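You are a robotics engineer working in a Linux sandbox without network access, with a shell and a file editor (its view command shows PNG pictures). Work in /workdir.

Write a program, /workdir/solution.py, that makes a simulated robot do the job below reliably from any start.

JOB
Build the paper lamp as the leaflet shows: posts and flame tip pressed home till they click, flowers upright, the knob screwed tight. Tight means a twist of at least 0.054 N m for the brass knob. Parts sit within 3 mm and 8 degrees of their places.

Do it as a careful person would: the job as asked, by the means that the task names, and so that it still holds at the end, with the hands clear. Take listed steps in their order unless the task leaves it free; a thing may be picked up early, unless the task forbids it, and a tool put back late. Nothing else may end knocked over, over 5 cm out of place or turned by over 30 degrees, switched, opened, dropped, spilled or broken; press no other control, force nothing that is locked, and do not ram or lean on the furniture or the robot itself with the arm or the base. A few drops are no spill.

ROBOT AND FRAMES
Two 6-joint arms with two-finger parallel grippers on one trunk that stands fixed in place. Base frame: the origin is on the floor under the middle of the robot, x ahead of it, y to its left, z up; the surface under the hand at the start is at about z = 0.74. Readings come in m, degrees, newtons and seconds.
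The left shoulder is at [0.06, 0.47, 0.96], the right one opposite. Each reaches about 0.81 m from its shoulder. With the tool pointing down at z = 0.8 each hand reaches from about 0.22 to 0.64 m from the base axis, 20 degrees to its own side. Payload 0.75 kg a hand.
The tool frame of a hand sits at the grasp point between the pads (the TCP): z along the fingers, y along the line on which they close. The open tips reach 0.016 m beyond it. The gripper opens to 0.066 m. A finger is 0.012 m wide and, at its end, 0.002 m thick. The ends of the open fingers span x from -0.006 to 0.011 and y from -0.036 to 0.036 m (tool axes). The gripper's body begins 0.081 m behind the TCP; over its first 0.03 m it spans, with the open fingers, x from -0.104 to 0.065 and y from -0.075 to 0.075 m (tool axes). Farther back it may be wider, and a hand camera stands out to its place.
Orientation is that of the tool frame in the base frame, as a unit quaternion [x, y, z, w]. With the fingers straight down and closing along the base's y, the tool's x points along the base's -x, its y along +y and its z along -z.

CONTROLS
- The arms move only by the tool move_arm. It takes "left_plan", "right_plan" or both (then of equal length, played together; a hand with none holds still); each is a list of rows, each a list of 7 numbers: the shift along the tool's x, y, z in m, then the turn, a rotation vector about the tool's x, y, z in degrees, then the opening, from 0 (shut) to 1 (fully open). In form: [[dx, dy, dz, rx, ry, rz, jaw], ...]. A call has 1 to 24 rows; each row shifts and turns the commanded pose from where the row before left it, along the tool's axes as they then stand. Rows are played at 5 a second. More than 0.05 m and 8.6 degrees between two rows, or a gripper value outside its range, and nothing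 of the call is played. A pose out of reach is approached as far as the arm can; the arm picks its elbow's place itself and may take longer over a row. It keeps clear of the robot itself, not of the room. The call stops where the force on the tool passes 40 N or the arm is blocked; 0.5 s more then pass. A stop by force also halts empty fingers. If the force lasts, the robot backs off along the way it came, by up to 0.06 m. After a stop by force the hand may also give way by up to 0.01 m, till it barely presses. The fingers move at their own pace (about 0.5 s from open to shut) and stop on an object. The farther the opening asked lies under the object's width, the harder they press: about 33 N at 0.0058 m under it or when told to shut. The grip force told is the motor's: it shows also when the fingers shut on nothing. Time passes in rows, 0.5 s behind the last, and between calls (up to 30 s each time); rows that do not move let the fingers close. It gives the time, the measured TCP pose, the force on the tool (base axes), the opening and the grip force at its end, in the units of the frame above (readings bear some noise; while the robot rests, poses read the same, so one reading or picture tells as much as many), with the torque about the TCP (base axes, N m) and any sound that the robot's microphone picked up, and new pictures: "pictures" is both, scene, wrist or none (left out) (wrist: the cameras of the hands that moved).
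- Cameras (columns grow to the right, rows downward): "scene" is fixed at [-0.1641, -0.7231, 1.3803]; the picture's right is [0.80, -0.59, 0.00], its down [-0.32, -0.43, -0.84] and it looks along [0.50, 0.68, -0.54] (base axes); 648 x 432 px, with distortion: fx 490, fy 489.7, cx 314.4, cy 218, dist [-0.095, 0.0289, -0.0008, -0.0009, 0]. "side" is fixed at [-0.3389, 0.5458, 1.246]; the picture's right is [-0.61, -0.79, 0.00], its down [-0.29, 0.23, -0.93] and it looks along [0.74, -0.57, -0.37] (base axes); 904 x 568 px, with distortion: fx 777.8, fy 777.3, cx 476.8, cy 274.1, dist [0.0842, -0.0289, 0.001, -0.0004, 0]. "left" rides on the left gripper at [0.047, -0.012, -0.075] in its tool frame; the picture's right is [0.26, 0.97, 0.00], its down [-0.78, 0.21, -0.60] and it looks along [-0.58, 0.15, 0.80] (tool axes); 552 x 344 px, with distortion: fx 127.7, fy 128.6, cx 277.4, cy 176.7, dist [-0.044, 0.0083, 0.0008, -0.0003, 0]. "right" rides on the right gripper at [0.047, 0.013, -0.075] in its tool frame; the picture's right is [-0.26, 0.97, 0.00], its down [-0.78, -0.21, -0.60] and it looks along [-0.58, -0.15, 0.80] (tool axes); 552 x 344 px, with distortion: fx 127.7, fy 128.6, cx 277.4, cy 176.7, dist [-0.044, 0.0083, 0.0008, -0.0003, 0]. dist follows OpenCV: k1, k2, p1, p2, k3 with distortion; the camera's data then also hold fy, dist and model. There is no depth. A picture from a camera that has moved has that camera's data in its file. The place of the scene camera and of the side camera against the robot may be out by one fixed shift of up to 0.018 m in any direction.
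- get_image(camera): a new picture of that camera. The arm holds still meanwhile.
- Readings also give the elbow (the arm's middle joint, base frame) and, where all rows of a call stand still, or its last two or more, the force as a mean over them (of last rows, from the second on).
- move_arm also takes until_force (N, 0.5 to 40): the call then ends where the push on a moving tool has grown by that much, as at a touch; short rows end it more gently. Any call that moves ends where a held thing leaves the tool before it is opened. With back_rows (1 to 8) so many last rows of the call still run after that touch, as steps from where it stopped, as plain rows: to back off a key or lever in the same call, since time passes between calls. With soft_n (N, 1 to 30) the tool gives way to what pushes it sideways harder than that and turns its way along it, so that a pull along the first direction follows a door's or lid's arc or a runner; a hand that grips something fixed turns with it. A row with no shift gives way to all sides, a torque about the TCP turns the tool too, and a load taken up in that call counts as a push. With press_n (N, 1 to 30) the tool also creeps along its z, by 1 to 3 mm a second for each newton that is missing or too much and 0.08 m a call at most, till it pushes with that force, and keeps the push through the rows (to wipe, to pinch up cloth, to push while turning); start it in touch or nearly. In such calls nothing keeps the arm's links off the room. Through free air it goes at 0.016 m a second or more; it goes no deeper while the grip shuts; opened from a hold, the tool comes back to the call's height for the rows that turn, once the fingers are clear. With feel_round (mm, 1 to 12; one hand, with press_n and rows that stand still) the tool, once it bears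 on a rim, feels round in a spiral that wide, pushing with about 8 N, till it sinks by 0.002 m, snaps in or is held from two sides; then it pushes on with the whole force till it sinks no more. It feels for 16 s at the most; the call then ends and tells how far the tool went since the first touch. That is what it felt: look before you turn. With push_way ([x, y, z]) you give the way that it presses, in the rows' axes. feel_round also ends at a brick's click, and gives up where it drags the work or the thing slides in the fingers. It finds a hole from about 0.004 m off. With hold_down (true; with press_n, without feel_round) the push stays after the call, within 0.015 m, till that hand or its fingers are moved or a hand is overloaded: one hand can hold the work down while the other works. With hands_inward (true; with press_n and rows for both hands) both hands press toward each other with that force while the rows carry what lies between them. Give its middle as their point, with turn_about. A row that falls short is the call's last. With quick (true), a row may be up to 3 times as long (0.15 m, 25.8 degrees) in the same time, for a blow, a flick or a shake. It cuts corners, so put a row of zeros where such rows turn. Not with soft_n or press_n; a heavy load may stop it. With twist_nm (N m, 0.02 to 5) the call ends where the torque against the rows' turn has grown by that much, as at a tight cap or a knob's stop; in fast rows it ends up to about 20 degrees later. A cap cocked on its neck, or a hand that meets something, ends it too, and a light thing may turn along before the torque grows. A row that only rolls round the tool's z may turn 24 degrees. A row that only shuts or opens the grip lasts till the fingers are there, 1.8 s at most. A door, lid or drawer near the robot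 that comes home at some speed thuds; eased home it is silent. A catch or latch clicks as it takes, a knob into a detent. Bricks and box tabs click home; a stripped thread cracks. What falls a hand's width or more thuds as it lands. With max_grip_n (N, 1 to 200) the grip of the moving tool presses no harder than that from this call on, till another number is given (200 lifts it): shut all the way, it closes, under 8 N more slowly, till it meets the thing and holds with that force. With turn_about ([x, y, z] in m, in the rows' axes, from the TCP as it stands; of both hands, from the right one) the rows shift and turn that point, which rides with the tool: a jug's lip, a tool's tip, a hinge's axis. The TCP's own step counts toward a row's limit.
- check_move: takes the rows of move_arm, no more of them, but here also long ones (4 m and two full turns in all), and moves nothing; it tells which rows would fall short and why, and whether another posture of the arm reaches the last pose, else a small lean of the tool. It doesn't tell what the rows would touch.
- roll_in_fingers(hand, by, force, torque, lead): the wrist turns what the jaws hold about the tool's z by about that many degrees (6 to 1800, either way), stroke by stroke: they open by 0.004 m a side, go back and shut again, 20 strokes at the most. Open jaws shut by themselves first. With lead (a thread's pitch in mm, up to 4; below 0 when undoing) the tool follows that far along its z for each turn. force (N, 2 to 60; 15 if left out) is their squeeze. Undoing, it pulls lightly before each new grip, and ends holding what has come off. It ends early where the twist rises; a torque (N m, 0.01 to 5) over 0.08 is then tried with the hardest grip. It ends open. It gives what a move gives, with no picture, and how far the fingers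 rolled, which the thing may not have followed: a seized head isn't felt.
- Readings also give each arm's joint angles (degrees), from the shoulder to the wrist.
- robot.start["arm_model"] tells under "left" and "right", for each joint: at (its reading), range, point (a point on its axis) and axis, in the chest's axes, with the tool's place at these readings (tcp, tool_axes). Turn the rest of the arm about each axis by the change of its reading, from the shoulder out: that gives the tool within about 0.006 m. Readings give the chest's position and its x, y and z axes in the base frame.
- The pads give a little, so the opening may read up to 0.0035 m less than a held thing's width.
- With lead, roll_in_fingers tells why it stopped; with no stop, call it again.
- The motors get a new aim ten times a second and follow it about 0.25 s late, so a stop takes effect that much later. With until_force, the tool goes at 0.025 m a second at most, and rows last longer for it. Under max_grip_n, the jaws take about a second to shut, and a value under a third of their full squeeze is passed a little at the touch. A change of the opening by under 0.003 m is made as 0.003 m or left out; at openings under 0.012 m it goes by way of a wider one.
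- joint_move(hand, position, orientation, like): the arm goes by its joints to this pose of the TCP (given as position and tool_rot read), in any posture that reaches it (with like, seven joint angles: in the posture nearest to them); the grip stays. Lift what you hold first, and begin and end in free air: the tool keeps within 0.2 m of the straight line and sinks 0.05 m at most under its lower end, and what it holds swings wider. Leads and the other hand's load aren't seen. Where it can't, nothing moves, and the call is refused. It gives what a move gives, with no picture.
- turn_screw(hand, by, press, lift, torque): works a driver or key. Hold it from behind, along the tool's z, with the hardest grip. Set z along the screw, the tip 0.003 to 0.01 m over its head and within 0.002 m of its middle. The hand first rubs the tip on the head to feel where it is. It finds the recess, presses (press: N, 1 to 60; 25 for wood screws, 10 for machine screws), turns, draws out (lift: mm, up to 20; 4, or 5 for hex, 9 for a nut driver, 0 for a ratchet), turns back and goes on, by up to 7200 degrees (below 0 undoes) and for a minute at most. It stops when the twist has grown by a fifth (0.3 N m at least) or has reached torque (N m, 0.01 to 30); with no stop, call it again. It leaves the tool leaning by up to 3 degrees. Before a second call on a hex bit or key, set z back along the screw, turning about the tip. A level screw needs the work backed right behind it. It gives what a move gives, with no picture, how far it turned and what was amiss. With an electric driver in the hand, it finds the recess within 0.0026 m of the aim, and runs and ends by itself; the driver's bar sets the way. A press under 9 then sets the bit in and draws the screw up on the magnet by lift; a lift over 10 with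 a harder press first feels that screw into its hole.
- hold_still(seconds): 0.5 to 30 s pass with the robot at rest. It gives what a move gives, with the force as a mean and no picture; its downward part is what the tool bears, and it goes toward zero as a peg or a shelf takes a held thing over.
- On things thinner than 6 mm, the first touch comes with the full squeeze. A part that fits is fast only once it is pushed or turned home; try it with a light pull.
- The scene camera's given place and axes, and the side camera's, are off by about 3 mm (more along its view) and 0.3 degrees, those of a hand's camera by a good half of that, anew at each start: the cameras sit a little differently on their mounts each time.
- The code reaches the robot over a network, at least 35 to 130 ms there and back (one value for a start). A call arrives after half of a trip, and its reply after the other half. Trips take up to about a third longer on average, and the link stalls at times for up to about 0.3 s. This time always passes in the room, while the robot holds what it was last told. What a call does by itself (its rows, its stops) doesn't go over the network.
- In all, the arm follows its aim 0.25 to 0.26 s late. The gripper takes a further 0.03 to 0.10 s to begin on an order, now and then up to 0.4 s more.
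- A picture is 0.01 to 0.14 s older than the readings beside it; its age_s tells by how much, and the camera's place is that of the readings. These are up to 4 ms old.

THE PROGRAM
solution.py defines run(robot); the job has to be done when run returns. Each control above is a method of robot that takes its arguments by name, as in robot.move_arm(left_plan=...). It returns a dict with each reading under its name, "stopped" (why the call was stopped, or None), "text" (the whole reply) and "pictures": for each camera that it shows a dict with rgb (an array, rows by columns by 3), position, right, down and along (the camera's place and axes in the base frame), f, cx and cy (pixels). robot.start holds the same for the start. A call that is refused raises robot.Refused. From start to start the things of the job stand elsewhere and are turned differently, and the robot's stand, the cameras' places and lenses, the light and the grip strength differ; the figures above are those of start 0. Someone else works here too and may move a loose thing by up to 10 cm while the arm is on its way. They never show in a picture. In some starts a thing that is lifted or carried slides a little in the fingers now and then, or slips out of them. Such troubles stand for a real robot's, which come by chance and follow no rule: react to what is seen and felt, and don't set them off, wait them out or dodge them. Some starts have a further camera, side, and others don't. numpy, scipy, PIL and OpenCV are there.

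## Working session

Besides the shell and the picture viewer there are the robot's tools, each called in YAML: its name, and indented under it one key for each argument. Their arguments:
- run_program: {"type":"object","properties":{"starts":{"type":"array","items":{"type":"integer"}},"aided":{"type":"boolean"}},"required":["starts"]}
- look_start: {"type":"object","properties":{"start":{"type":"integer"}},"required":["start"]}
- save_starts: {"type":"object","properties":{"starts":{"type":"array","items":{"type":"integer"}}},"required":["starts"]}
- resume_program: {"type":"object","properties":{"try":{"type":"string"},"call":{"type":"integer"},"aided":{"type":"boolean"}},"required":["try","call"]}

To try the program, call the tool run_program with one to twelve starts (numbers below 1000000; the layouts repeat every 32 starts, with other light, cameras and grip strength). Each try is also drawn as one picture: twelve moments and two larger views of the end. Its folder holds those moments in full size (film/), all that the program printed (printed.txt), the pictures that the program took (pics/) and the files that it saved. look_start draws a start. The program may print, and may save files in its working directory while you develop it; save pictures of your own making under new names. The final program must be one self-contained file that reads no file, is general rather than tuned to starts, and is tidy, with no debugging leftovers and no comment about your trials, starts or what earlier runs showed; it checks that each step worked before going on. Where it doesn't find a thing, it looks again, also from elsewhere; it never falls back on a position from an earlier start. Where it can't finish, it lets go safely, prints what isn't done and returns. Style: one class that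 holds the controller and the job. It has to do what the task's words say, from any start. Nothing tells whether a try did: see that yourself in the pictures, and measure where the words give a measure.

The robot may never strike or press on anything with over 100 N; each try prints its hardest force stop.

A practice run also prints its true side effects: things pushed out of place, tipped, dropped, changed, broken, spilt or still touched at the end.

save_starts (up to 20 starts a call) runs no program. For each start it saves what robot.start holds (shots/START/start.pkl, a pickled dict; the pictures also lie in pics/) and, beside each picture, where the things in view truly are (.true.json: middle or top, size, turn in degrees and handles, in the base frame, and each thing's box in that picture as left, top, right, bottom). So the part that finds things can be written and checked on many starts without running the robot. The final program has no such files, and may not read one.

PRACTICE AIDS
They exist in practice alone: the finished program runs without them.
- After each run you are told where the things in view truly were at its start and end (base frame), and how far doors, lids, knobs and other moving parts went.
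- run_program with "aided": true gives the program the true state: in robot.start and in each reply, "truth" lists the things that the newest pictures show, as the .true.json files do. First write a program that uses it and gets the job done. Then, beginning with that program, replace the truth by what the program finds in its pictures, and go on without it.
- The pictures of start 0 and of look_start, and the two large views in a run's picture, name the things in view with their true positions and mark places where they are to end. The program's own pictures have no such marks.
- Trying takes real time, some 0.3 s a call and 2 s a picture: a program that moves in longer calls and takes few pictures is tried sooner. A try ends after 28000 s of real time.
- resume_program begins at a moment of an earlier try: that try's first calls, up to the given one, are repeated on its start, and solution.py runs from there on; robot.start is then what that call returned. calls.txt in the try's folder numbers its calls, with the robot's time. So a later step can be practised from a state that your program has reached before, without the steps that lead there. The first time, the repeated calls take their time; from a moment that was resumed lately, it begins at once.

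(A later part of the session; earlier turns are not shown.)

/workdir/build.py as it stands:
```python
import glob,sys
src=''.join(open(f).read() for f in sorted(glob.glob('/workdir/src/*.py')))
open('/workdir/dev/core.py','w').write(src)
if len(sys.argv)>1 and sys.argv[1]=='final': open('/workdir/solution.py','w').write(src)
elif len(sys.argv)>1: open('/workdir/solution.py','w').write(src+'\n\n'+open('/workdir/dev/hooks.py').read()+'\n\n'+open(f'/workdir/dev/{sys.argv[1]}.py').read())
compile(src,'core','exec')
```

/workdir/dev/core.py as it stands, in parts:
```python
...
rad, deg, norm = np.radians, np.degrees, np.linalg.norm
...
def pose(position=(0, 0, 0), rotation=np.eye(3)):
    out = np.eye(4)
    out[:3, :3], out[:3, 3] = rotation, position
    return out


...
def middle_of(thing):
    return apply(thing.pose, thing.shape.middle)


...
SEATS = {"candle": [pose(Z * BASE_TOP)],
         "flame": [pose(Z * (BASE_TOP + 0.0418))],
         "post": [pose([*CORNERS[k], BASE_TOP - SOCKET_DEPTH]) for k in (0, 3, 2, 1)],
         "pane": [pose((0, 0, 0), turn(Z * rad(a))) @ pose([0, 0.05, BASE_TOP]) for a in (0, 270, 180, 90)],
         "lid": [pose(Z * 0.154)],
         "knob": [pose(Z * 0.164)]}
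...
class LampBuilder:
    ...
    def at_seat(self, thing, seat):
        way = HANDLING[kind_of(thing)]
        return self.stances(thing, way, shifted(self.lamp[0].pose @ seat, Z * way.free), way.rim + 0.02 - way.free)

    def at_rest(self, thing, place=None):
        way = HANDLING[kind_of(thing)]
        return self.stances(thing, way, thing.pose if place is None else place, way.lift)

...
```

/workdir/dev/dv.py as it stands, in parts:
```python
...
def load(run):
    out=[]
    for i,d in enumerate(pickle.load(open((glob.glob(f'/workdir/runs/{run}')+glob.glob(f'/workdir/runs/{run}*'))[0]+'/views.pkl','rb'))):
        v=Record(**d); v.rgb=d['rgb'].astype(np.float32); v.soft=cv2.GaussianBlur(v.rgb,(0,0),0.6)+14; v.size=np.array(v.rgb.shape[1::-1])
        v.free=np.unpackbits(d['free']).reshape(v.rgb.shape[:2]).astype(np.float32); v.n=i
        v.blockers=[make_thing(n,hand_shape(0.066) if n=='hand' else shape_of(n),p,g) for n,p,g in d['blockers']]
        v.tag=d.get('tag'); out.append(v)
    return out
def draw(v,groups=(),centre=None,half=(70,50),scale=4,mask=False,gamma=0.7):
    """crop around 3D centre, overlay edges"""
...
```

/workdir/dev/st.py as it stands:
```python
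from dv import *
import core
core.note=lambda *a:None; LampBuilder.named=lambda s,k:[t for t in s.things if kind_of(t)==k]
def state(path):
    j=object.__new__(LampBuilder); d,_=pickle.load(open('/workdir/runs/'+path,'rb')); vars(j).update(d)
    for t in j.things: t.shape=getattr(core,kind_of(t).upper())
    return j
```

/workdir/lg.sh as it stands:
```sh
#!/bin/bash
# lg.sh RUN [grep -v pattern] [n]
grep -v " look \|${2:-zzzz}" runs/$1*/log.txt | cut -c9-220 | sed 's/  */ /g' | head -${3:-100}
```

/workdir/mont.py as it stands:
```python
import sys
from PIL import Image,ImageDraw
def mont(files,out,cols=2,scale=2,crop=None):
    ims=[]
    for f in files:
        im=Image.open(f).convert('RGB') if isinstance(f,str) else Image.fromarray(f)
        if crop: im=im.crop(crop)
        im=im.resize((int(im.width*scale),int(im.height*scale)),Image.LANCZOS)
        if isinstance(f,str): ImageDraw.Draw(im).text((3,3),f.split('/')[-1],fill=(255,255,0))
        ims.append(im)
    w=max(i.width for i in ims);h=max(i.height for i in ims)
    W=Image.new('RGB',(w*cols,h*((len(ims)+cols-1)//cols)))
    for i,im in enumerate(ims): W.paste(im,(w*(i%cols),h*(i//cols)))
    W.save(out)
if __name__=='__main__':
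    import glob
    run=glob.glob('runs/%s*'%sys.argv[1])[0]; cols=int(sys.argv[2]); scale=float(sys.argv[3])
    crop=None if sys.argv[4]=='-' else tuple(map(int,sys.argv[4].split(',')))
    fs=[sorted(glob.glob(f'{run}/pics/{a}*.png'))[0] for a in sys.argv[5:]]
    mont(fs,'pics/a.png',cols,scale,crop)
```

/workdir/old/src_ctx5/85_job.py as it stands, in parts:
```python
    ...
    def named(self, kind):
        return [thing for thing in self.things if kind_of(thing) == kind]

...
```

```bash
cd /workdir && ./lg.sh 028_start4 "lamp \|grip " 400 | tail -n +60 | cut -c1-130 | awk 'NR%2==0 || /TROUBLE|!!|press|in \[/' | tail -90; cat runs/028_start4/printed.txt; cat dev/dv.py dev/show.py
```

```text
#375] press 19 [-1.68 2.31 -3.14] [0.1, -4.0, 23.6]
#376] press 22 [-1.57 2.33 -3.13] [-3.5, 5.9, 26.7]
#377] press 25 [-2.07 3.26 -3.19] [-0.9, 2.5, 30.6]
#378] press 28 [-1.97 3.37 -3.21] [-4.8, 11.1, 35.1]
#385] misfit flame 0.91 125 [-0.15 0.26 0.29] [ 0.37 -0.03 -0.00] [ 0.54 0.39 0.09 0.54 0.75]
#394] gripped 0.0135 24.0 [ 0.13 -0.38 -1.07]
#395] press 4 [ 0.17 0.37 -0.12] [-7.0, -4.8, 5.3]
#396] press 7 [-0.52 -0.00 -0.10] [11.4, 9.5, 2.1]
#397] press 10 [ 0.26 0.27 -0.23] [-9.5, -6.6, 12.8]
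#398] press 13 [ 0.37 0.28 -0.31] [0.0, 0.7, 17.3]
#399] press 16 [ 0.14 -0.04 -0.23] [8.0, 6.8, 10.8]
#400] press 19 [ 0.27 0.19 -0.39] [-6.7, -5.2, 20.8]
#401] press 22 [-0.45 -0.14 -0.20] [9.8, 7.9, 16.0]
#402] press 25 [-0.26 -0.25 -0.33] [-0.9, 0.0, 27.1]
#403] press 28 [-0.13 -0.32 -0.40] [-9.3, -6.4, 28.2]
#404] press 31 [-0.26 -0.24 -0.52] [-12.3, -8.6, 30.8]
#405] press 34 [-0.04 -0.04 -0.51] [-4.9, -3.8, 37.0]
#409] TROUBLE the flame does not click
#415] gripped 0.0124 24.1 [-0.32 0.28 0.23]
#416] press 4 [-0.39 -0.09 0.08] [-8.7, -6.9, 1.6]
#417] press 7 [ 0.04 -0.25 -0.15] [5.2, 4.0, 12.3]
#418] press 10 [-0.72 -0.91 0.06] [11.1, 8.6, 5.8]
#419] press 13 [-0.34 -0.61 -0.13] [-4.6, -3.6, 16.4]
#420] press 16 [ 0.44 -0.01 -0.33] [-6.6, -4.8, 19.5]
#421] press 19 [-0.42 -0.61 -0.23] [10.8, 7.1, 13.4]
#422] press 22 [ 0.18 -0.11 -0.33] [-11.1, -8.0, 23.9]
#423] press 25 [-0.52 -0.61 -0.13] [9.4, 6.6, 19.0]
#424] press 28 [-0.54 -0.71 -0.32] [-3.9, -3.4, 29.9]
#425] press 31 [-0.53 -0.81 -0.32] [-8.1, -6.0, 30.1]
#426] press 34 [-0.53 -0.81 -0.42] [-7.4, -6.5, 34.9]
#430] TROUBLE the flame does not click
#436] gripped 0.0132 23.8 [-0.11 -0.63 -0.49]
#437] press 4 [ 0.17 -0.27 -0.13] [11.3, 7.5, -0.1]
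#438] press 7 [ 0.03 -0.39 -0.22] [2.1, 1.4, 11.0]
#439] press 10 [ 0.44 0.02 -0.32] [-8.8, -7.2, 13.0]
#440] press 13 [ 0.03 -0.29 -0.22] [10.3, 7.6, 9.3]
#441] press 16 [ 0.33 -0.08 -0.41] [-0.3, -1.6, 23.1]
#442] press 19 [ 0.33 -0.18 -0.41] [4.6, 2.6, 25.5]
#443] press 22 [ 0.25 -0.17 -0.51] [-9.0, -7.4, 24.2]
#444] press 25 [ 0.34 -0.38 -0.62] [9.8, 7.1, 34.6]
#445] press 28 [ 0.25 -0.17 -0.51] [-10.2, -8.9, 29.9]
#446] press 31 [ 0.57 -0.05 -0.99] [-1.3, -1.5, 38.2]
#447] !! move_arm stopped in row 1 (right hand): the force on the tool passed its limit at 40 N (the readings are from after the s
#447] TROUBLE the right arm stopped: stopped in row 1 (right hand): the force on the tool passed its limit at 40 N (the readings a
#448] !! move_arm None ['stops so far: 1, the hardest at 40 N']
#449] !! move_arm None ['stops so far: 1, the hardest at 40 N']
#450] !! move_arm None ['stops so far: 1, the hardest at 40 N']
#451] !! move_arm None ['stops so far: 1, the hardest at 40 N']
#452] !! move_arm None ['stops so far: 1, the hardest at 40 N']
#453] take flame 0.85 32 [ 0.05 -0.27 -0.03]
#454] !! move_arm None ['stops so far: 1, the hardest at 40 N']
#455] !! move_arm None ['stops so far: 1, the hardest at 40 N']
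#456] !! move_arm None ['stops so far: 1, the hardest at 40 N']
#457] !! move_arm None ['stops so far: 1, the hardest at 40 N']
#458] !! move_arm None ['stops so far: 1, the hardest at 40 N']
#458] gripped 0.0124 24.1 [ 0.08 0.73 0.71]
#459] !! move_arm None ['stops so far: 1, the hardest at 40 N']
#459] press 4 [ 0.28 -0.11 -0.20] [-2.6, -1.4, 4.3]
#460] !! move_arm None ['stops so far: 1, the hardest at 40 N']
#460] press 7 [ 0.30 -0.10 -0.38] [4.4, 3.6, 14.6]
#461] !! move_arm None ['stops so far: 1, the hardest at 40 N']
#461] press 10 [ 0.19 -0.30 -0.38] [-1.6, -2.2, 15.6]
#462] !! move_arm None ['stops so far: 1, the hardest at 40 N']
#462] press 13 [ 0.72 0.09 -0.51] [-8.3, -6.4, 16.2]
#463] !! move_arm None ['stops so far: 1, the hardest at 40 N']
#463] press 16 [-0.12 -0.52 -0.29] [10.5, 7.2, 12.1]
#464] !! move_arm None ['stops so far: 1, the hardest at 40 N']
#464] press 19 [ 0.41 -0.09 -0.47] [-8.8, -6.2, 20.5]
#465] !! move_arm None ['stops so far: 1, the hardest at 40 N']
#465] press 22 [-0.14 -0.63 -0.40] [10.6, 7.4, 16.1]
#466] !! move_arm None ['stops so far: 1, the hardest at 40 N']
#466] press 25 [ 0.49 -0.20 -0.46] [-6.0, -5.6, 26.6]
#467] !! move_arm None ['stops so far: 1, the hardest at 40 N']
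#467] press 28 [ 0.20 -0.50 -0.58] [-9.1, -7.1, 29.0]
#468] !! move_arm None ['stops so far: 1, the hardest at 40 N']
#468] press 31 [ 0.16 -0.52 -0.59] [-8.3, -6.0, 32.1]
#469] !! move_arm None ['stops so far: 1, the hardest at 40 N']
#469] press 34 [ 0.08 -0.62 -0.59] [-7.3, -5.6, 34.2]
#470] !! move_arm None ['stops so far: 1, the hardest at 40 N']
#471] !! move_arm None ['stops so far: 1, the hardest at 40 N']
#472] !! move_arm None ['stops so far: 1, the hardest at 40 N']
#473] !! move_arm None ['stops so far: 1, the hardest at 40 N']
#473] TROUBLE the flame does not click
#473] GAVE UP the flame does not click Traceback (most recent call last):
ot globals().get('RESUME'): j.build()
solution.py", line 1926, in build
~~~~~~~~^^^^^^^^^^^^^^^^^^^^^^^^^^^^^^^^^^^^^^^^^^^^^^^^
e Stuck(reason) from None

#475] !! move_arm None ['stops so far: 1, the hardest at 40 N']
Trouble: the flame does not find its seat.
Trouble: the flame does not find its seat.
Trouble: the flame does not click.
Trouble: the flame does not click.
Trouble: the right arm stopped: stopped in row 1 (right hand): the force on the tool passed its limit at 40 N (the readings are from after the stop); the commanded pose is now the measured one.
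Trouble: the flame does not click.
GAVE UP the flame does not click
import pickle,numpy as np,sys,glob,json,time
sys.path.insert(0,'/workdir/dev');sys.path.insert(0,'/workdir')
from core import *
import core
from mont import mont
np.set_printoptions(precision=2,suppress=True,linewidth=200,floatmode='fixed',sign=' ')
def mmdeg(t): return np.r_[t[:3]*1000,deg(t[3:])]
def shape_of(n):
    n=n.rstrip('0123456789 ').split()[-1].upper()
    return getattr(core,n,None)
def load(run):
    out=[]
    for i,d in enumerate(pickle.load(open((glob.glob(f'/workdir/runs/{run}')+glob.glob(f'/workdir/runs/{run}*'))[0]+'/views.pkl','rb'))):
        v=Record(**d); v.rgb=d['rgb'].astype(np.float32); v.soft=cv2.GaussianBlur(v.rgb,(0,0),0.6)+14; v.size=np.array(v.rgb.shape[1::-1])
        v.free=np.unpackbits(d['free']).reshape(v.rgb.shape[:2]).astype(np.float32); v.n=i
        v.blockers=[make_thing(n,hand_shape(0.066) if n=='hand' else shape_of(n),p,g) for n,p,g in d['blockers']]
        v.tag=d.get('tag'); out.append(v)
    return out
def draw(v,groups=(),centre=None,half=(70,50),scale=4,mask=False,gamma=0.7):
    """crop around 3D centre, overlay edges"""
    c=v.size/2 if centre is None else project(v,np.array(centre,float)); 
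    if centre is None: half=(v.size[0]//2,v.size[1]//2)
    o=np.round(c-half).astype(int)
    M=np.array([[scale,0,(0.5-o[0])*scale-.5],[0,scale,(0.5-o[1])*scale-.5]],float)
    src=255*(v.rgb/255)**gamma
    if mask: src=src*(0.6+0.4*v.free[...,None])+(1-v.free[...,None])*[0,0,60]
    im=cv2.warpAffine(src,M,(int(2*half[0]*scale),int(2*half[1]*scale)),flags=cv2.INTER_CUBIC).clip(0,255).astype(np.uint8)
    for g,col in zip(groups,[(255,0,0),(0,255,0),(0,255,255),(255,0,255)]*5):
        P=visible_edges(v,g)[0] if isinstance(g,list) else g
        for p in project(v,P)@M[:,:2].T+M[:,2]: cv2.circle(im,tuple(np.round(p).astype(int)),1 if scale>=4 else 0,col,-1)
    cv2.putText(im,str(v.n),(3,14),0,0.5,(255,255,0))
    return im
# show.py run half scale cols n1 n2 ... : crops round the held part's origin (or TCP) with overlays
from dv import *
run=sys.argv[1]; h=int(sys.argv[2]); sc=float(sys.argv[3]); cols=int(sys.argv[4]); V=load(run); ims=[]
for a in sys.argv[5:]:
    v=V[int(a.rstrip('r'))]; held=[b for b in v.blockers if b.name==v.held]; lamp=[b for b in v.blockers if b.name in v.lamp]
    c=held[0].pose[:3,3] if held else v.tool[:3,3]
    ims.append(draw(v,[] if a.endswith('r') else [g for g in (held,lamp) if g],c if h else None,(h,int(h*0.8)),sc))
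mont(ims,'/workdir/pics/a.png',cols,1)
```

View /workdir/runs/028_start4/film.png

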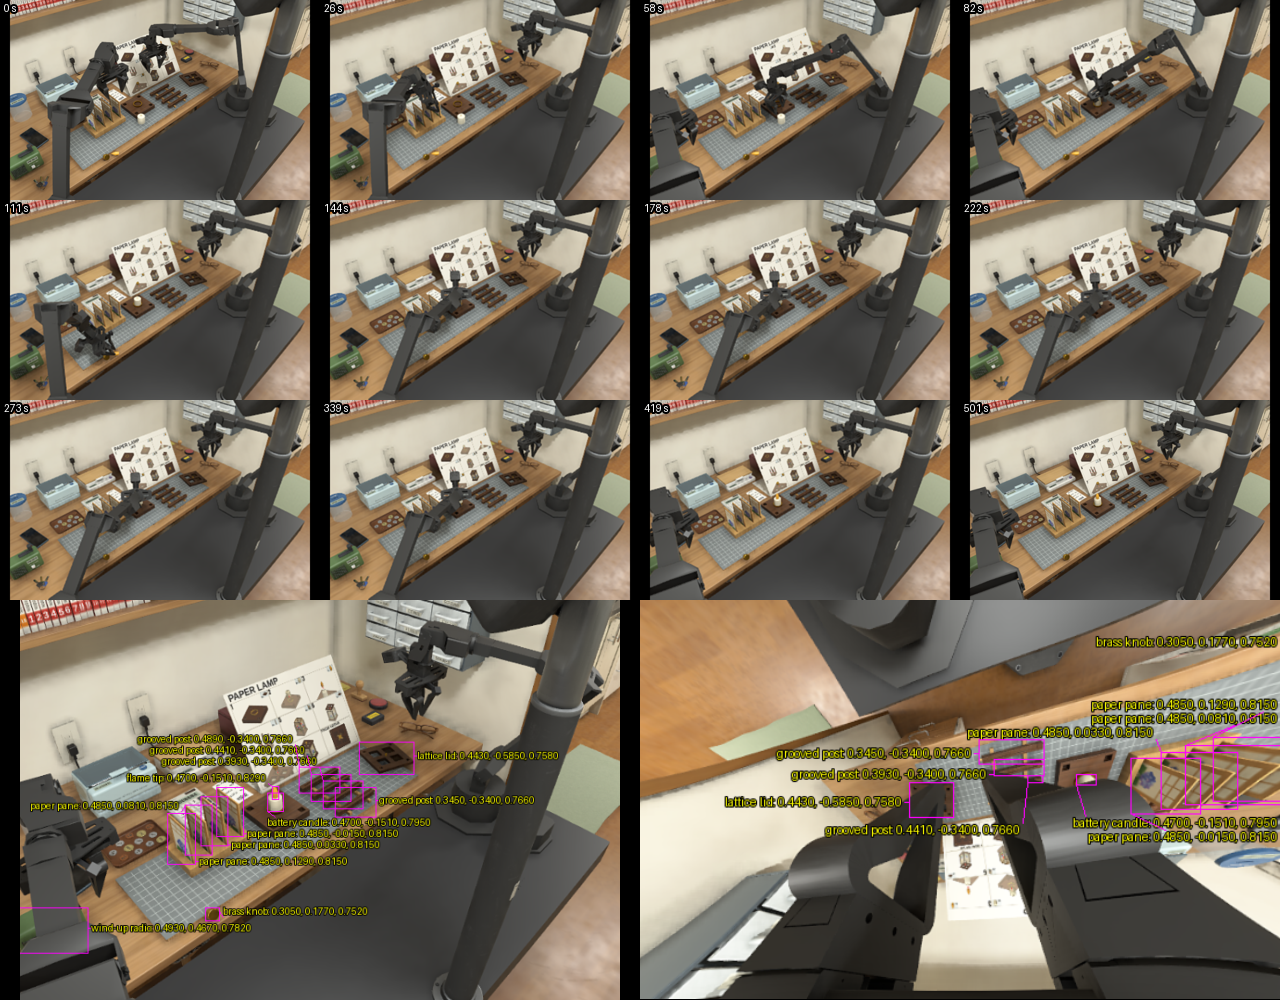

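```bash
cd /workdir && grep -n "look" runs/028_start4/log.txt | sed -n '17,26p' | cut -c1-120; ./lg.sh 028_start4 "lamp \|grip " 400 | grep -n "#36[0-9]\]\|#37[0-5]\]\|heard\|#35[0-9]\]" | cut -c1-150; grep -c heard runs/028_start4/log.txt; grep -n "#96\]\|#99\]\|#110\]\|#103\]" runs/028_start4/log.txt | grep look
```

```text
34:[  82.9 #61]    look 16 right sure [ 0.07  0.18  0.12 -0.02  0.01 -0.01]
38:[  89.1 #66]    look 17 right sure [-0.13 -0.42  0.03 -0.05  0.02  0.11]
39:[  91.8 #69]    look 18 right sure [ 0.35 -0.08 -0.01 -0.00 -0.13 -0.06]
43:[  99.4 #74]    look 19 left sure [ 0.56 -0.21 -0.75 -0.21 -0.01 -0.16]
44:[ 105.2 #77]    look 20 left sure [-0.68 -1.12 -0.16 -0.05  0.03 -0.17]
47:[ 109.8 #81]    look 21 left sure [-0.67  0.39 -0.23 -0.13  0.35 -0.14]
50:[ 114.3 #86]    look 22 left sure [ 0.15  0.01 -0.16  0.09  0.01  0.10]
52:[ 123.0 #91]    look 23 left sure [-0.25 -0.21 -0.50 -0.17  0.01 -0.20]
56:[ 125.4 #94]    look 24 left sure [ 0.16 -0.24  0.18 -0.10 -0.07  0.12]
62:[ 130.3 #99]    look 25 left sure [ 0.27 -0.06  0.63  0.05 -0.19  0.05]
142:#320] !! move_arm None ['heard: snap']
158:#350] slide [-3.24 -1.42 8.30] [-6.5, 12.7, 6.4]
159:#351] slide [-1.70 -0.71 7.57] [3.0, -8.3, 4.2]
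160:#352] slide [-1.49 -0.52 7.46] [4.7, -12.7, 2.0]
161:#353] slide [-1.34 -0.29 7.47] [2.9, -6.4, 4.4]
162:#355] TROUBLE the flame does not find its seat
163:#360] lower [-1.77 0.53 -0.95] [-1.0, 0.8, 4.5]
164:#363] lower [ 0.77 0.35 2.44] [-6.3, 15.2, 6.5]
165:#364] slide [ 1.28 0.11 7.94] [-4.7, 9.7, 6.9]
166:#365] slide [ 2.05 0.42 7.39] [-2.7, 3.6, 9.1]
167:#366] slide [ 1.65 0.69 7.43] [-0.3, 1.5, 3.7]
168:#367] slide [ 2.22 0.73 7.11] [3.3, -4.2, 5.8]
169:#369] in [ 2.42 0.60 7.08]
170:#370] press 4 [ 1.57 1.58 6.54] [5.7, -7.6, -2.5]
171:#371] press 7 [ 1.58 2.41 6.65] [1.8, -2.6, 1.5]
172:#372] press 10 [ 2.85 3.10 6.17] [5.2, -7.8, 12.6]
173:#373] press 13 [-2.22 1.89 -0.94] [-3.7, 7.4, 16.8]
174:#374] press 16 [-1.43 1.81 -1.38] [4.0, -8.4, 19.6]
175:#375] press 19 [-1.68 2.31 -3.14] [0.1, -4.0, 23.6]
1
62:[ 130.3 #99]    look 25 left sure [ 0.27 -0.06  0.63  0.05 -0.19  0.05]
66:[ 133.6 #103]    look 26 left sure [ 0.38 -0.00 -0.12 -0.03 -0.04  0.02]
74:[ 142.5 #110]    look 27 left sure [ 0.40  0.19 -0.14 -0.08  0.01 -0.01]
```

```bash
cd /workdir && ./lg.sh 028_start4 "lamp " 500 | grep -B12 -A14 "heard" | cut -c1-120; cd dev && python3 show.py 028_start4 40 4 4 23 24 25 25r 26 26r 27 27r
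```

```text
#304] grip 0.63 0.74 [ 0.04 -0.04 0.10]
#306] lower [ 0.11 -1.12 2.74] [-6.5, 14.3, 5.7]
#307] slide [ 1.34 -0.91 8.14] [5.3, -10.7, -1.7]
#308] slide [ 1.85 -0.92 7.97] [5.2, -13.9, 1.2]
#309] slide [ 2.05 0.04 7.32] [-2.1, 1.6, 8.1]
#310] slide [ 2.38 0.19 7.40] [-0.5, 1.7, 8.8]
#311] grip 0.62 0.77 [ 0.03 -0.03 0.06]
#314] lower [-0.22 -0.41 -0.66] [-5.3, 11.6, 4.2]
#315] grip 0.63 0.83 [ 0.05 -0.05 0.16]
#317] lower [ 1.27 -0.60 2.88] [-3.4, 8.1, 4.7]
#318] slide [ 0.02 -2.28 7.98] [-0.3, 1.0, 1.2]
#319] slide [ 0.12 -2.44 7.96] [-4.5, 8.8, 9.9]
#320] !! move_arm None ['heard: snap']
#320] slide [ 0.04 -2.57 7.98] [2.7, -9.0, 3.9]
#321] slide [ 0.13 -2.44 7.89] [2.2, -5.8, 5.1]
#322] grip 0.65 0.72 [ 0.03 -0.05 0.12]
#325] lower [ 0.76 -0.23 -0.75] [-6.1, 10.4, 5.2]
#326] grip 0.58 0.68 [ 0.03 -0.06 0.10]
#328] lower [-1.44 -1.50 2.98] [-6.0, 13.6, 7.0]
#329] slide [-2.67 -1.17 8.30] [-4.8, 9.8, 6.8]
#330] slide [-0.50 -0.52 7.62] [-4.5, 11.0, 8.1]
#331] slide [-0.31 -0.08 7.59] [7.3, -15.3, -4.3]
#332] slide [-0.39 1.47 7.62] [8.9, -17.6, -4.3]
#333] grip 0.56 0.76 [ 0.02 -0.01 0.05]
#336] lower [ 0.87 -0.96 1.52] [0.3, 0.5, 3.0]
#337] grip 0.62 0.73 [ 0.02 -0.03 0.01]
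#339] lower [ 0.33 -1.34 2.19] [-6.8, 14.5, 6.6]
```

View /workdir/pics/a.png

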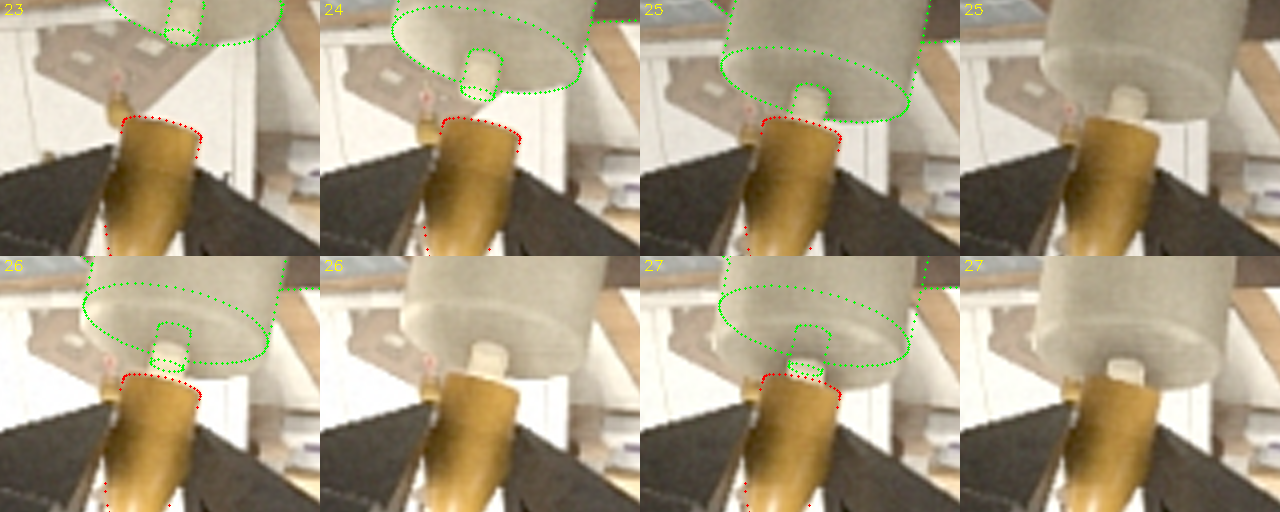

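```bash
cd /workdir && ls runs | tr '\n' ' '; grep -l "flame" runs/01[3-9]*/log.txt runs/02[0-2]*/log.txt; for r in $(grep -l "heard: snap" runs/01[3-9]*/log.txt | head -4); do echo == $r; grep -v " look \|lamp \|grip " $r | grep -B14 -m1 "heard: snap" | cut -c9-120| sed 's/  */ /g'; done
```

```text
003_start2 004_start2 005_start14 005_start19 006_start14 006_start15 006_start2 006_start7 007_start2 008_start2 009_start1 009_start12 009_start9 010_start0 010_start9 011_start1 011_start12 011_start13 011_start16 011_start19 011_start4 012_start14 013_start14 014_start9 015_start14 016_start14 017_start14 018_start14 019_start14 020_start14 021_start14 022_start14 023_start14 024_start14 025_start14 026_start14 027_start14 028_start1 028_start16 028_start17 028_start19 028_start4 028_start9 runs/015_start14/log.txt
runs/016_start14/log.txt
== runs/016_start14/log.txt
#116] hover [-0.55 0.63] 7.94
#117] hover [-0.20 0.30] 3.8
#119] PECK [-0.26 0.60 6.29] [-0.42 0.66 6.30] [-2.9, 3.7, 6.8]
#120] hover [-0.13 0.06] -1.7
#121] hover [-0.65 1.09] 2.09
#122] hover [-0.96 -0.99] 3.15
#123] hover [-0.53 -0.50] 3.47
#124] hover [-0.40 -0.04] 3.08
#126] PECK [-0.78 0.73 6.24] [-0.78 0.50 6.48] [0.0, -0.3, 5.0]
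#127] down [ 1.63 -1.04 5.55] [-2.2, 0.7, 10.1]
#128] press 4 [ 1.60 -0.94 5.13] [-0.1, -2.9, 3.6] None
#129] press 8 [ 1.61 -0.84 5.13] [-1.8, 3.2, 7.3] None
#130] press 12 [ 1.61 -0.84 5.13] [1.1, -1.9, 11.0] None
#131] press 16 [ 1.47 -0.66 4.21] [-0.5, 2.3, 13.7] None
#132] !! move_arm None ['heard: snap']
== runs/017_start14/log.txt
#158] hover [-1.59 -1.29] 0.99
#159] hover [-0.50 -1.15] 0.26
#160] hover [ 0.03 -0.80] 0.069
#161] hover [-1.22 -0.57] 0.25
#162] hover [-0.68 -2.05] 0.16
#163] hover [-0.91 -1.93] 0.17
#164] hovering [-1.49 -3.04 13.32] [-2.3, -2.8, 4.4]
#165] PECK [-2.05 -3.22 12.83] [-2.9, -4.5, 7.6]
#166] SLIDE [ 0.62 -0.09 7.03] [-2.8, -6.5, 3.4]
#167] seen [ 1.26 0.17 6.84]
#169] down [ 0.47 -0.22 1.32] [3.7, 8.9, -4.9]
#170] press 4 [ 0.21 -0.34 0.08] [1.3, 2.7, 0.8]
#171] press 7 [ 0.52 0.51 -0.22] [1.7, 4.9, 6.9]
#172] press 10 [ 0.62 1.33 -0.65] [0.6, 3.7, 10.9]
#173] !! move_arm None ['heard: snap']
== runs/019_start14/log.txt
#276] lower [ 0.48 0.65 1.28] [-0.4, 1.3, 4.2]
#279] lower [ 0.42 0.84 2.26] [0.5, 1.4, 4.3]
#280] slide [ 0.04 0.62 9.49] [-4.7, -11.4, 2.3]
#283] down [ 0.13 -0.35 1.70]
#284] press 4 [-0.34 -0.66 0.81] [-2.2, -9.8, 7.2]
#285] press 7 [-0.40 0.54 0.49] [-2.8, -7.1, 11.3]
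#286] press 10 [-0.20 0.72 0.40] [-1.6, -6.6, 14.3]
#287] press 13 [-0.11 0.94 0.29] [-2.1, -4.0, 15.8]
#288] !! move_arm None ['heard: snap']
```

```bash
cd /workdir && python3 build.py && cd dev && cat > t_fl.py <<'E'
from st import *
for s in (1,9,16,17,19,4):
    j=state(f'028_start{s}/state_02.pkl'); f=j.named('flame')[0]
    print(s,'robot',j.right.errors[12:]*1e3,'mid',middle_of(f)*1e3,'axis',f.pose[:3,2])
    d=lambda ss:[(e.arm.side[0],int(round(deg(np.arccos(-e.grasp[2,2])))),round(e.cost,2)) for e in ss]
    print('  rest',d(j.at_rest(f))); print('  seat',d(j.at_seat(f,SEATS['flame'][0])))
E
python3 t_fl.py
```

```text
1 robot [-576.04  103.03   -0.65] mid [-173.38  -48.46  749.73] axis [-0.33 -0.94  0.12]
  rest []
  seat [('r', 55, np.float64(0.42)), ('r', 45, np.float64(0.44)), ('r', 30, np.float64(0.58)), ('r', 65, np.float64(0.75)), ('r', 75, np.float64(1.29)), ('r', 88, np.float64(2.58))]
9 robot [-568.56  -49.41    0.42] mid [  17.12  104.58  757.19] axis [-0.97  0.23  0.10]
  rest []
  seat [('l', 45, np.float64(0.44)), ('l', 55, np.float64(0.71)), ('l', 30, np.float64(0.83)), ('l', 65, np.float64(0.9)), ('r', 45, np.float64(1.38)), ('l', 75, np.float64(1.46)), ('r', 55, np.float64(1.49)), ('r', 65, np.float64(1.91)), ('r', 75, np.float64(2.17)), ('l', 88, np.float64(3.45))]
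16 robot [-412.17  -47.35    0.53] mid [-109.68  224.24  757.40] axis [ 0.41  0.91  0.10]
  rest [('l', 88, np.float64(1.45))]
  seat [('r', 55, np.float64(0.43)), ('r', 45, np.float64(0.45)), ('l', 55, np.float64(0.46)), ('l', 45, np.float64(0.5)), ('r', 30, np.float64(0.57)), ('l', 30, np.float64(0.7)), ('l', 65, np.float64(0.73)), ('r', 65, np.float64(0.75)), ('l', 75, np.float64(1.12)), ('r', 75, np.float64(1.2))]
17 robot [-514.69   48.09    0.88] mid [-73.63 355.48 757.89] axis [ 0.65 -0.75  0.08]
  rest []
  seat [('r', 55, np.float64(0.43)), ('r', 45, np.float64(0.45)), ('r', 30, np.float64(0.57)), ('l', 55, np.float64(0.7)), ('r', 65, np.float64(0.73)), ('l', 45, np.float64(0.86)), ('l', 65, np.float64(1.09)), ('r', 75, np.float64(1.23)), ('l', 30, np.float64(1.64)), ('l', 75, np.float64(1.77)), ('r', 88, np.float64(2.77)), ('l', 88, np.float64(3.68))]
19 robot [-426.89  102.83   -0.33] mid [ -1.51 345.89 758.08] axis [-0.61 -0.78  0.15]
  rest []
  seat [('r', 55, np.float64(0.44)), ('r', 45, np.float64(0.5)), ('r', 65, np.float64(0.69)), ('l', 55, np.float64(0.7)), ('r', 30, np.float64(0.73)), ('l', 45, np.float64(0.8)), ('l', 30, np.float64(0.86)), ('r', 75, np.float64(1.1)), ('l', 65, np.float64(1.11)), ('l', 75, np.float64(1.83))]
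4 robot [-472.60  152.50   -0.80] mid [-175.98  285.69  749.55] axis [ 0.53  0.85  0.04]
  rest [('l', 55, np.float64(0.71)), ('l', 65, np.float64(0.87)), ('l', 75, np.float64(1.07)), ('l', 88, np.float64(1.31))]
  seat [('r', 55, np.float64(0.44)), ('r', 45, np.float64(0.49)), ('r', 65, np.float64(0.71)), ('r', 30, np.float64(0.73)), ('r', 75, np.float64(1.09)), ('l', 55, np.float64(2.06)), ('l', 65, np.float64(2.36)), ('r', 88, np.float64(2.49)), ('l', 75, np.float64(3.36))]
```

```bash
cd /workdir && cat dev/syn.py; python3 - <<'E'
import json,glob
for s in range(20):
    T={}
    for f in glob.glob(f'shots/{s}/pics/*.true.json'):
        d=json.load(open(f)); d=d if isinstance(d,list) else d.get('things',d)
        for t in d: T.setdefault(t['name'],[]).append(t)
    if s==0: print(T['flame tip'][0]); print(list(T))
    b=[t for n in T if 'base' in n for t in T[n]][0]; bx,by=[b[k] for k in b if k in('middle','top','position')][0][:2]
    def g(n):
        if n not in T: return None
        t=T[n][0]; p=[t[k] for k in t if k in('middle','top','position')][0]
        return '(%4d,%4d,%3d) %s'%(1e3*(p[0]-bx),1e3*(p[1]-by),1e3*p[2],[t[k] for k in t if 'turn' in k or 'tilt' in k])
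    print(s,(bx,by),'F',g('flame tip'),'K',g('brass knob'),'C',g('battery candle'),'L',g('lattice lid'))
E
```

```text
from st import *
def synth(bx,by,lamp=(0,0),stage='posts',yaw=0):
    j=state('021_start14/state_pane0.pkl')
    for a in j.arms:
        a.errors=np.r_[np.zeros(12),-bx,-by,0]; a.anchor=None; a.eye=a.mount.copy(); a.held=None; a.width=.066; a.jaw=1
        a.q=joints_for(a.side,tool_pose([0.24,-0.42*MIRROR[a.side],1.06]))
    j.things=[]; base=j.add('base',BASE,pose([*lamp,MAT_Z],turn(Z*rad(yaw)))); base.seat,base.ground,j.lamp=np.eye(4),MAT_Z,[base]
    for k in range(4):
        j.add('pane %d'%k,PANE,pose([0.015,0.135+0.048*k,0.75])); j.add('post %d'%k,POST,pose([-0.125+0.048*k,-0.1122,0.766],turn(X*np.pi/2)))
    for n,s in (('lid',LID),('candle',CANDLE),('flame',FLAME),('knob',KNOB)): j.add(n,s)
    return j
def mount(j,th,seat): th.seat=seat; j.lamp.append(th); j.move_lamp(j.lamp[0].pose)
def tilt(s): return round(deg(np.arccos(-s.grasp[2,2])))
def tag(s): return '%s%02d:%.1f'%(s.arm.side[0].upper(),tilt(s),s.cost) if s else '   --  '
def best(st,arm): return next((s for s in st if s.arm is arm),None)
{'name': 'flame tip', 'centre': [0.267, 0.219, 0.757], 'size': [0.018, 0.018, 0.035], 'yaw': 14.0, 'tilt': 86, 'foot_top_z': [0.747, 0.767], 'box': [358, 460, 381, 475]}
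['battery candle', 'paper pane', 'lattice lid', 'flame tip', 'grooved post', 'brass knob', 'lamp base', 'grey craft board', 'calculator clear button', 'calculator zero button']Traceback (most recent call last):
  File "<stdin>", line 8, in <module>
IndexError: list index out of range
```

```bash
cd /workdir/dev && python3 - <<'E'
from dv import *
V=load('028_start9'); ims=[]
for v in V[-2:]:
    f=[b for b in v.blockers if b.name=='flame']; bd=[b for b in v.blockers if b.name=='board']
    ims+= [draw(v,[],middle_of(f[0]),(70,55),4),draw(v,[f,bd],middle_of(f[0]),(70,55),4)]
mont(ims,'/workdir/pics/a.png',2,1)
E
```

```text
(no output)
```

View /workdir/pics/a.png

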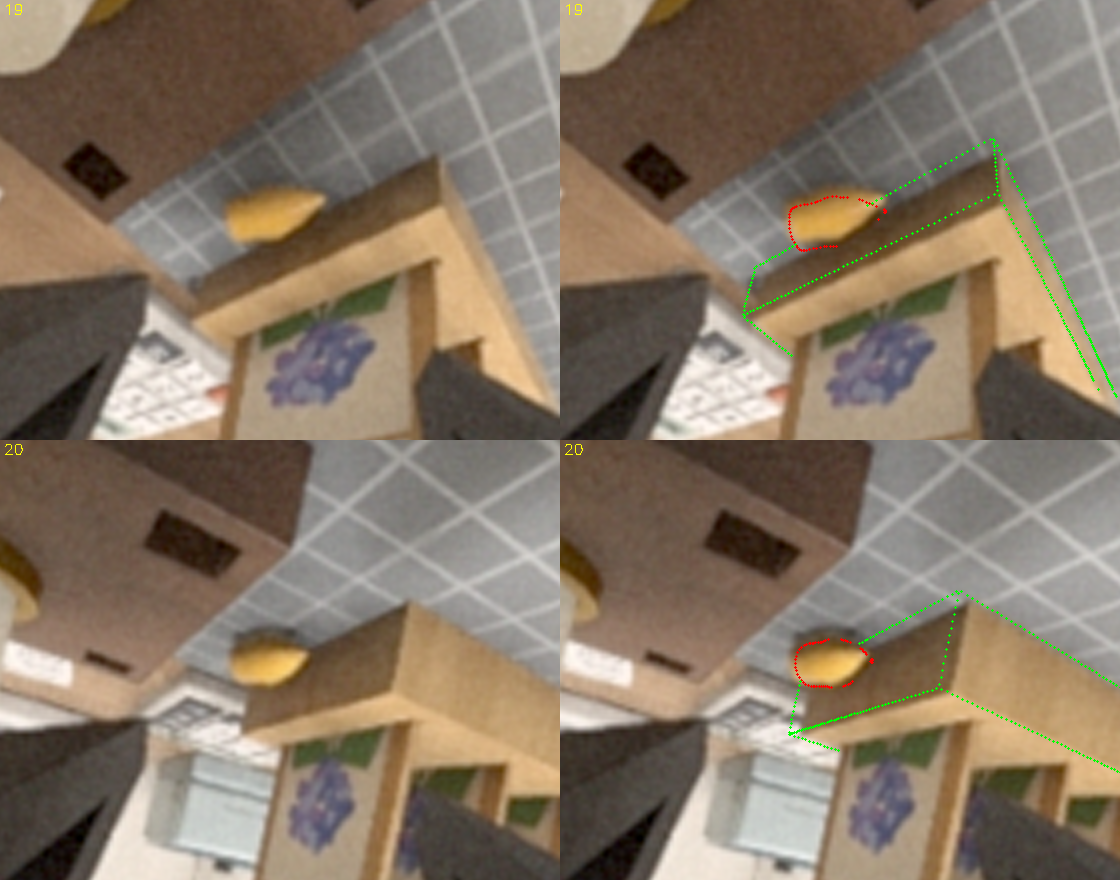

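```bash
cd /workdir && python3 - <<'E'
import json,glob,pickle
ALL={}
for s in range(20):
    T={}
    for f in glob.glob(f'shots/{s}/pics/*.true.json'):
        d=json.load(open(f)); d=d if isinstance(d,list) else d.get('things',d)
        for t in d: T.setdefault(t['name'],[]).append(t)
    if 'lamp base' not in T: print(s,'no base'); continue
    bx,by=T['lamp base'][0]['centre'][:2]; ALL[s]=T
    def g(n):
        if n not in T: return '   ---   '
        t=T[n][0]; p=t['centre']
        return '(%4d,%4d,%3d) y%4d t%2d'%(1e3*(p[0]-bx),1e3*(p[1]-by),1e3*p[2],t.get('yaw',0),t.get('tilt',0))
    print('%2d'%s,'%.2f %5.2f'%(bx,by),'F',g('flame tip'),'K',g('brass knob'),'C',g('battery candle'),'L',g('lattice lid'))
pickle.dump(ALL,open('dev/truths.pkl','wb'))
E
```

```text
 0 0.42  0.00 F (-152, 219,757) y  14 t86 K ( -24, 351,759) y 153 t 0 C (-168,  36,770) y  -8 t20 L (  11,-398,758) y 153 t 0
 1 0.57 -0.10 F (-173, -48,749) y 162 t86 K (-145, 354,759) y-125 t 0 C (-120, 213,773) y 136 t 0 L ( -61,-378,758) y -44 t 0
 2 0.47  0.05 F (-131,  17,757) y -55 t86 K (-167, 173,751) y  45 t 0 C (-125, -48,773) y-124 t 0 L ( -82,-363,758) y  14 t 0
 3 0.47 -0.05 F (-146, 253,757) y 121 t85 K ( -65, 208,759) y-106 t 0 C (-168, -49,770) y 165 t20 L (  -5,-366,758) y  71 t 0
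 4 0.47 -0.15 F (-176, 285,749) y 146 t86 K (-164, 326,752) y  45 t65 C ( -99,  61,773) y  82 t 0 L ( -26,-434,758) y  73 t 0
 5 0.47 -0.10 F (-147, 335,757) y-139 t83 K ( -90, 248,759) y -45 t 0 C (-145, 123,773) y 165 t 0 L ( -81,-434,758) y-116 t 0
 6 0.57 -0.10 F ( -59, 287,757) y  49 t86 K (-136, 229,759) y-108 t 0 C (-140, 136,773) y  14 t 0 L (  -7,-433,758) y -95 t 0
 7 0.47  0.00 F ( -85, 212,757) y  47 t86 K (-153, 248,759) y-168 t 0 C (-106, -31,773) y -81 t 0 L (  24,-421,758) y  78 t 0
 8 0.47 -0.10 F (-146, -51,757) y 127 t85 K (-167, 320,751) y-104 t 0 C ( -78, 133,773) y-105 t 0 L ( -91,-371,758) y  62 t 0
 9 0.57  0.05 F (  16, 105,757) y -15 t86 K (-166, 169,751) y-145 t 0 C (-170,  -8,769) y  95 t18 L ( -89,-397,758) y -92 t 0
10 0.57 -0.10 F ( -75, 229,757) y  71 t86 K (-116, 322,759) y-174 t 0 C (-175, 208,769) y-147 t14 L (   1,-432,758) y -38 t 0
11 0.47 -0.05 F (-115,  -3,757) y-137 t86 K (   8, 346,759) y-137 t 0 C (-147, 121,773) y-134 t 0 L ( -48,-448,757) y-108 t 5
12 0.52 -0.10 F (-100, 268,757) y  61 t86 K ( -60, 320,759) y-131 t 0 C (-169, 113,770) y  90 t20 L ( -26,-434,758) y 132 t 0
13 0.52  0.05 F ( -99,  35,757) y -50 t86 K ( -82, 356,759) y -46 t 0 C (-119, -53,773) y -60 t 0 L ( -38,-418,758) y -64 t 0
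14 0.42  0.00 F ( -80, 252,757) y -89 t86 K (-102,   0,759) y 122 t 0 C (-109,  79,773) y  41 t 0 L (   9,-436,758) y   9 t 0
15 0.47 -0.10 F (-144,  74,757) y -88 t86 K ( -63, 100,759) y 117 t 0 C (-153, -36,773) y-136 t 0 L (   4,-422,758) y  67 t 0
16 0.42  0.05 F (-109, 224,757) y -34 t85 K (-136,  78,759) y-105 t 0 C (-168, -54,769) y 154 t19 L (  -9,-441,758) y 172 t 6
17 0.52 -0.05 F ( -74, 355,757) y 132 t86 K ( -99,  97,759) y-150 t 0 C (-172,  25,769) y -63 t16 L ( -49,-411,758) y 133 t 0
18 0.47 -0.05 F (-173,  43,748) y-141 t106 K ( -74, 263,759) y-124 t 0 C (-119,  44,773) y -14 t 0 L (   8,-399,758) y -14 t 0
19 0.42 -0.10 F (  -2, 345,757) y  54 t86 K (-106, 348,759) y 162 t 0 C (-136, 219,773) y-171 t 0 L ( -62,-433,758) y 151 t 0
```

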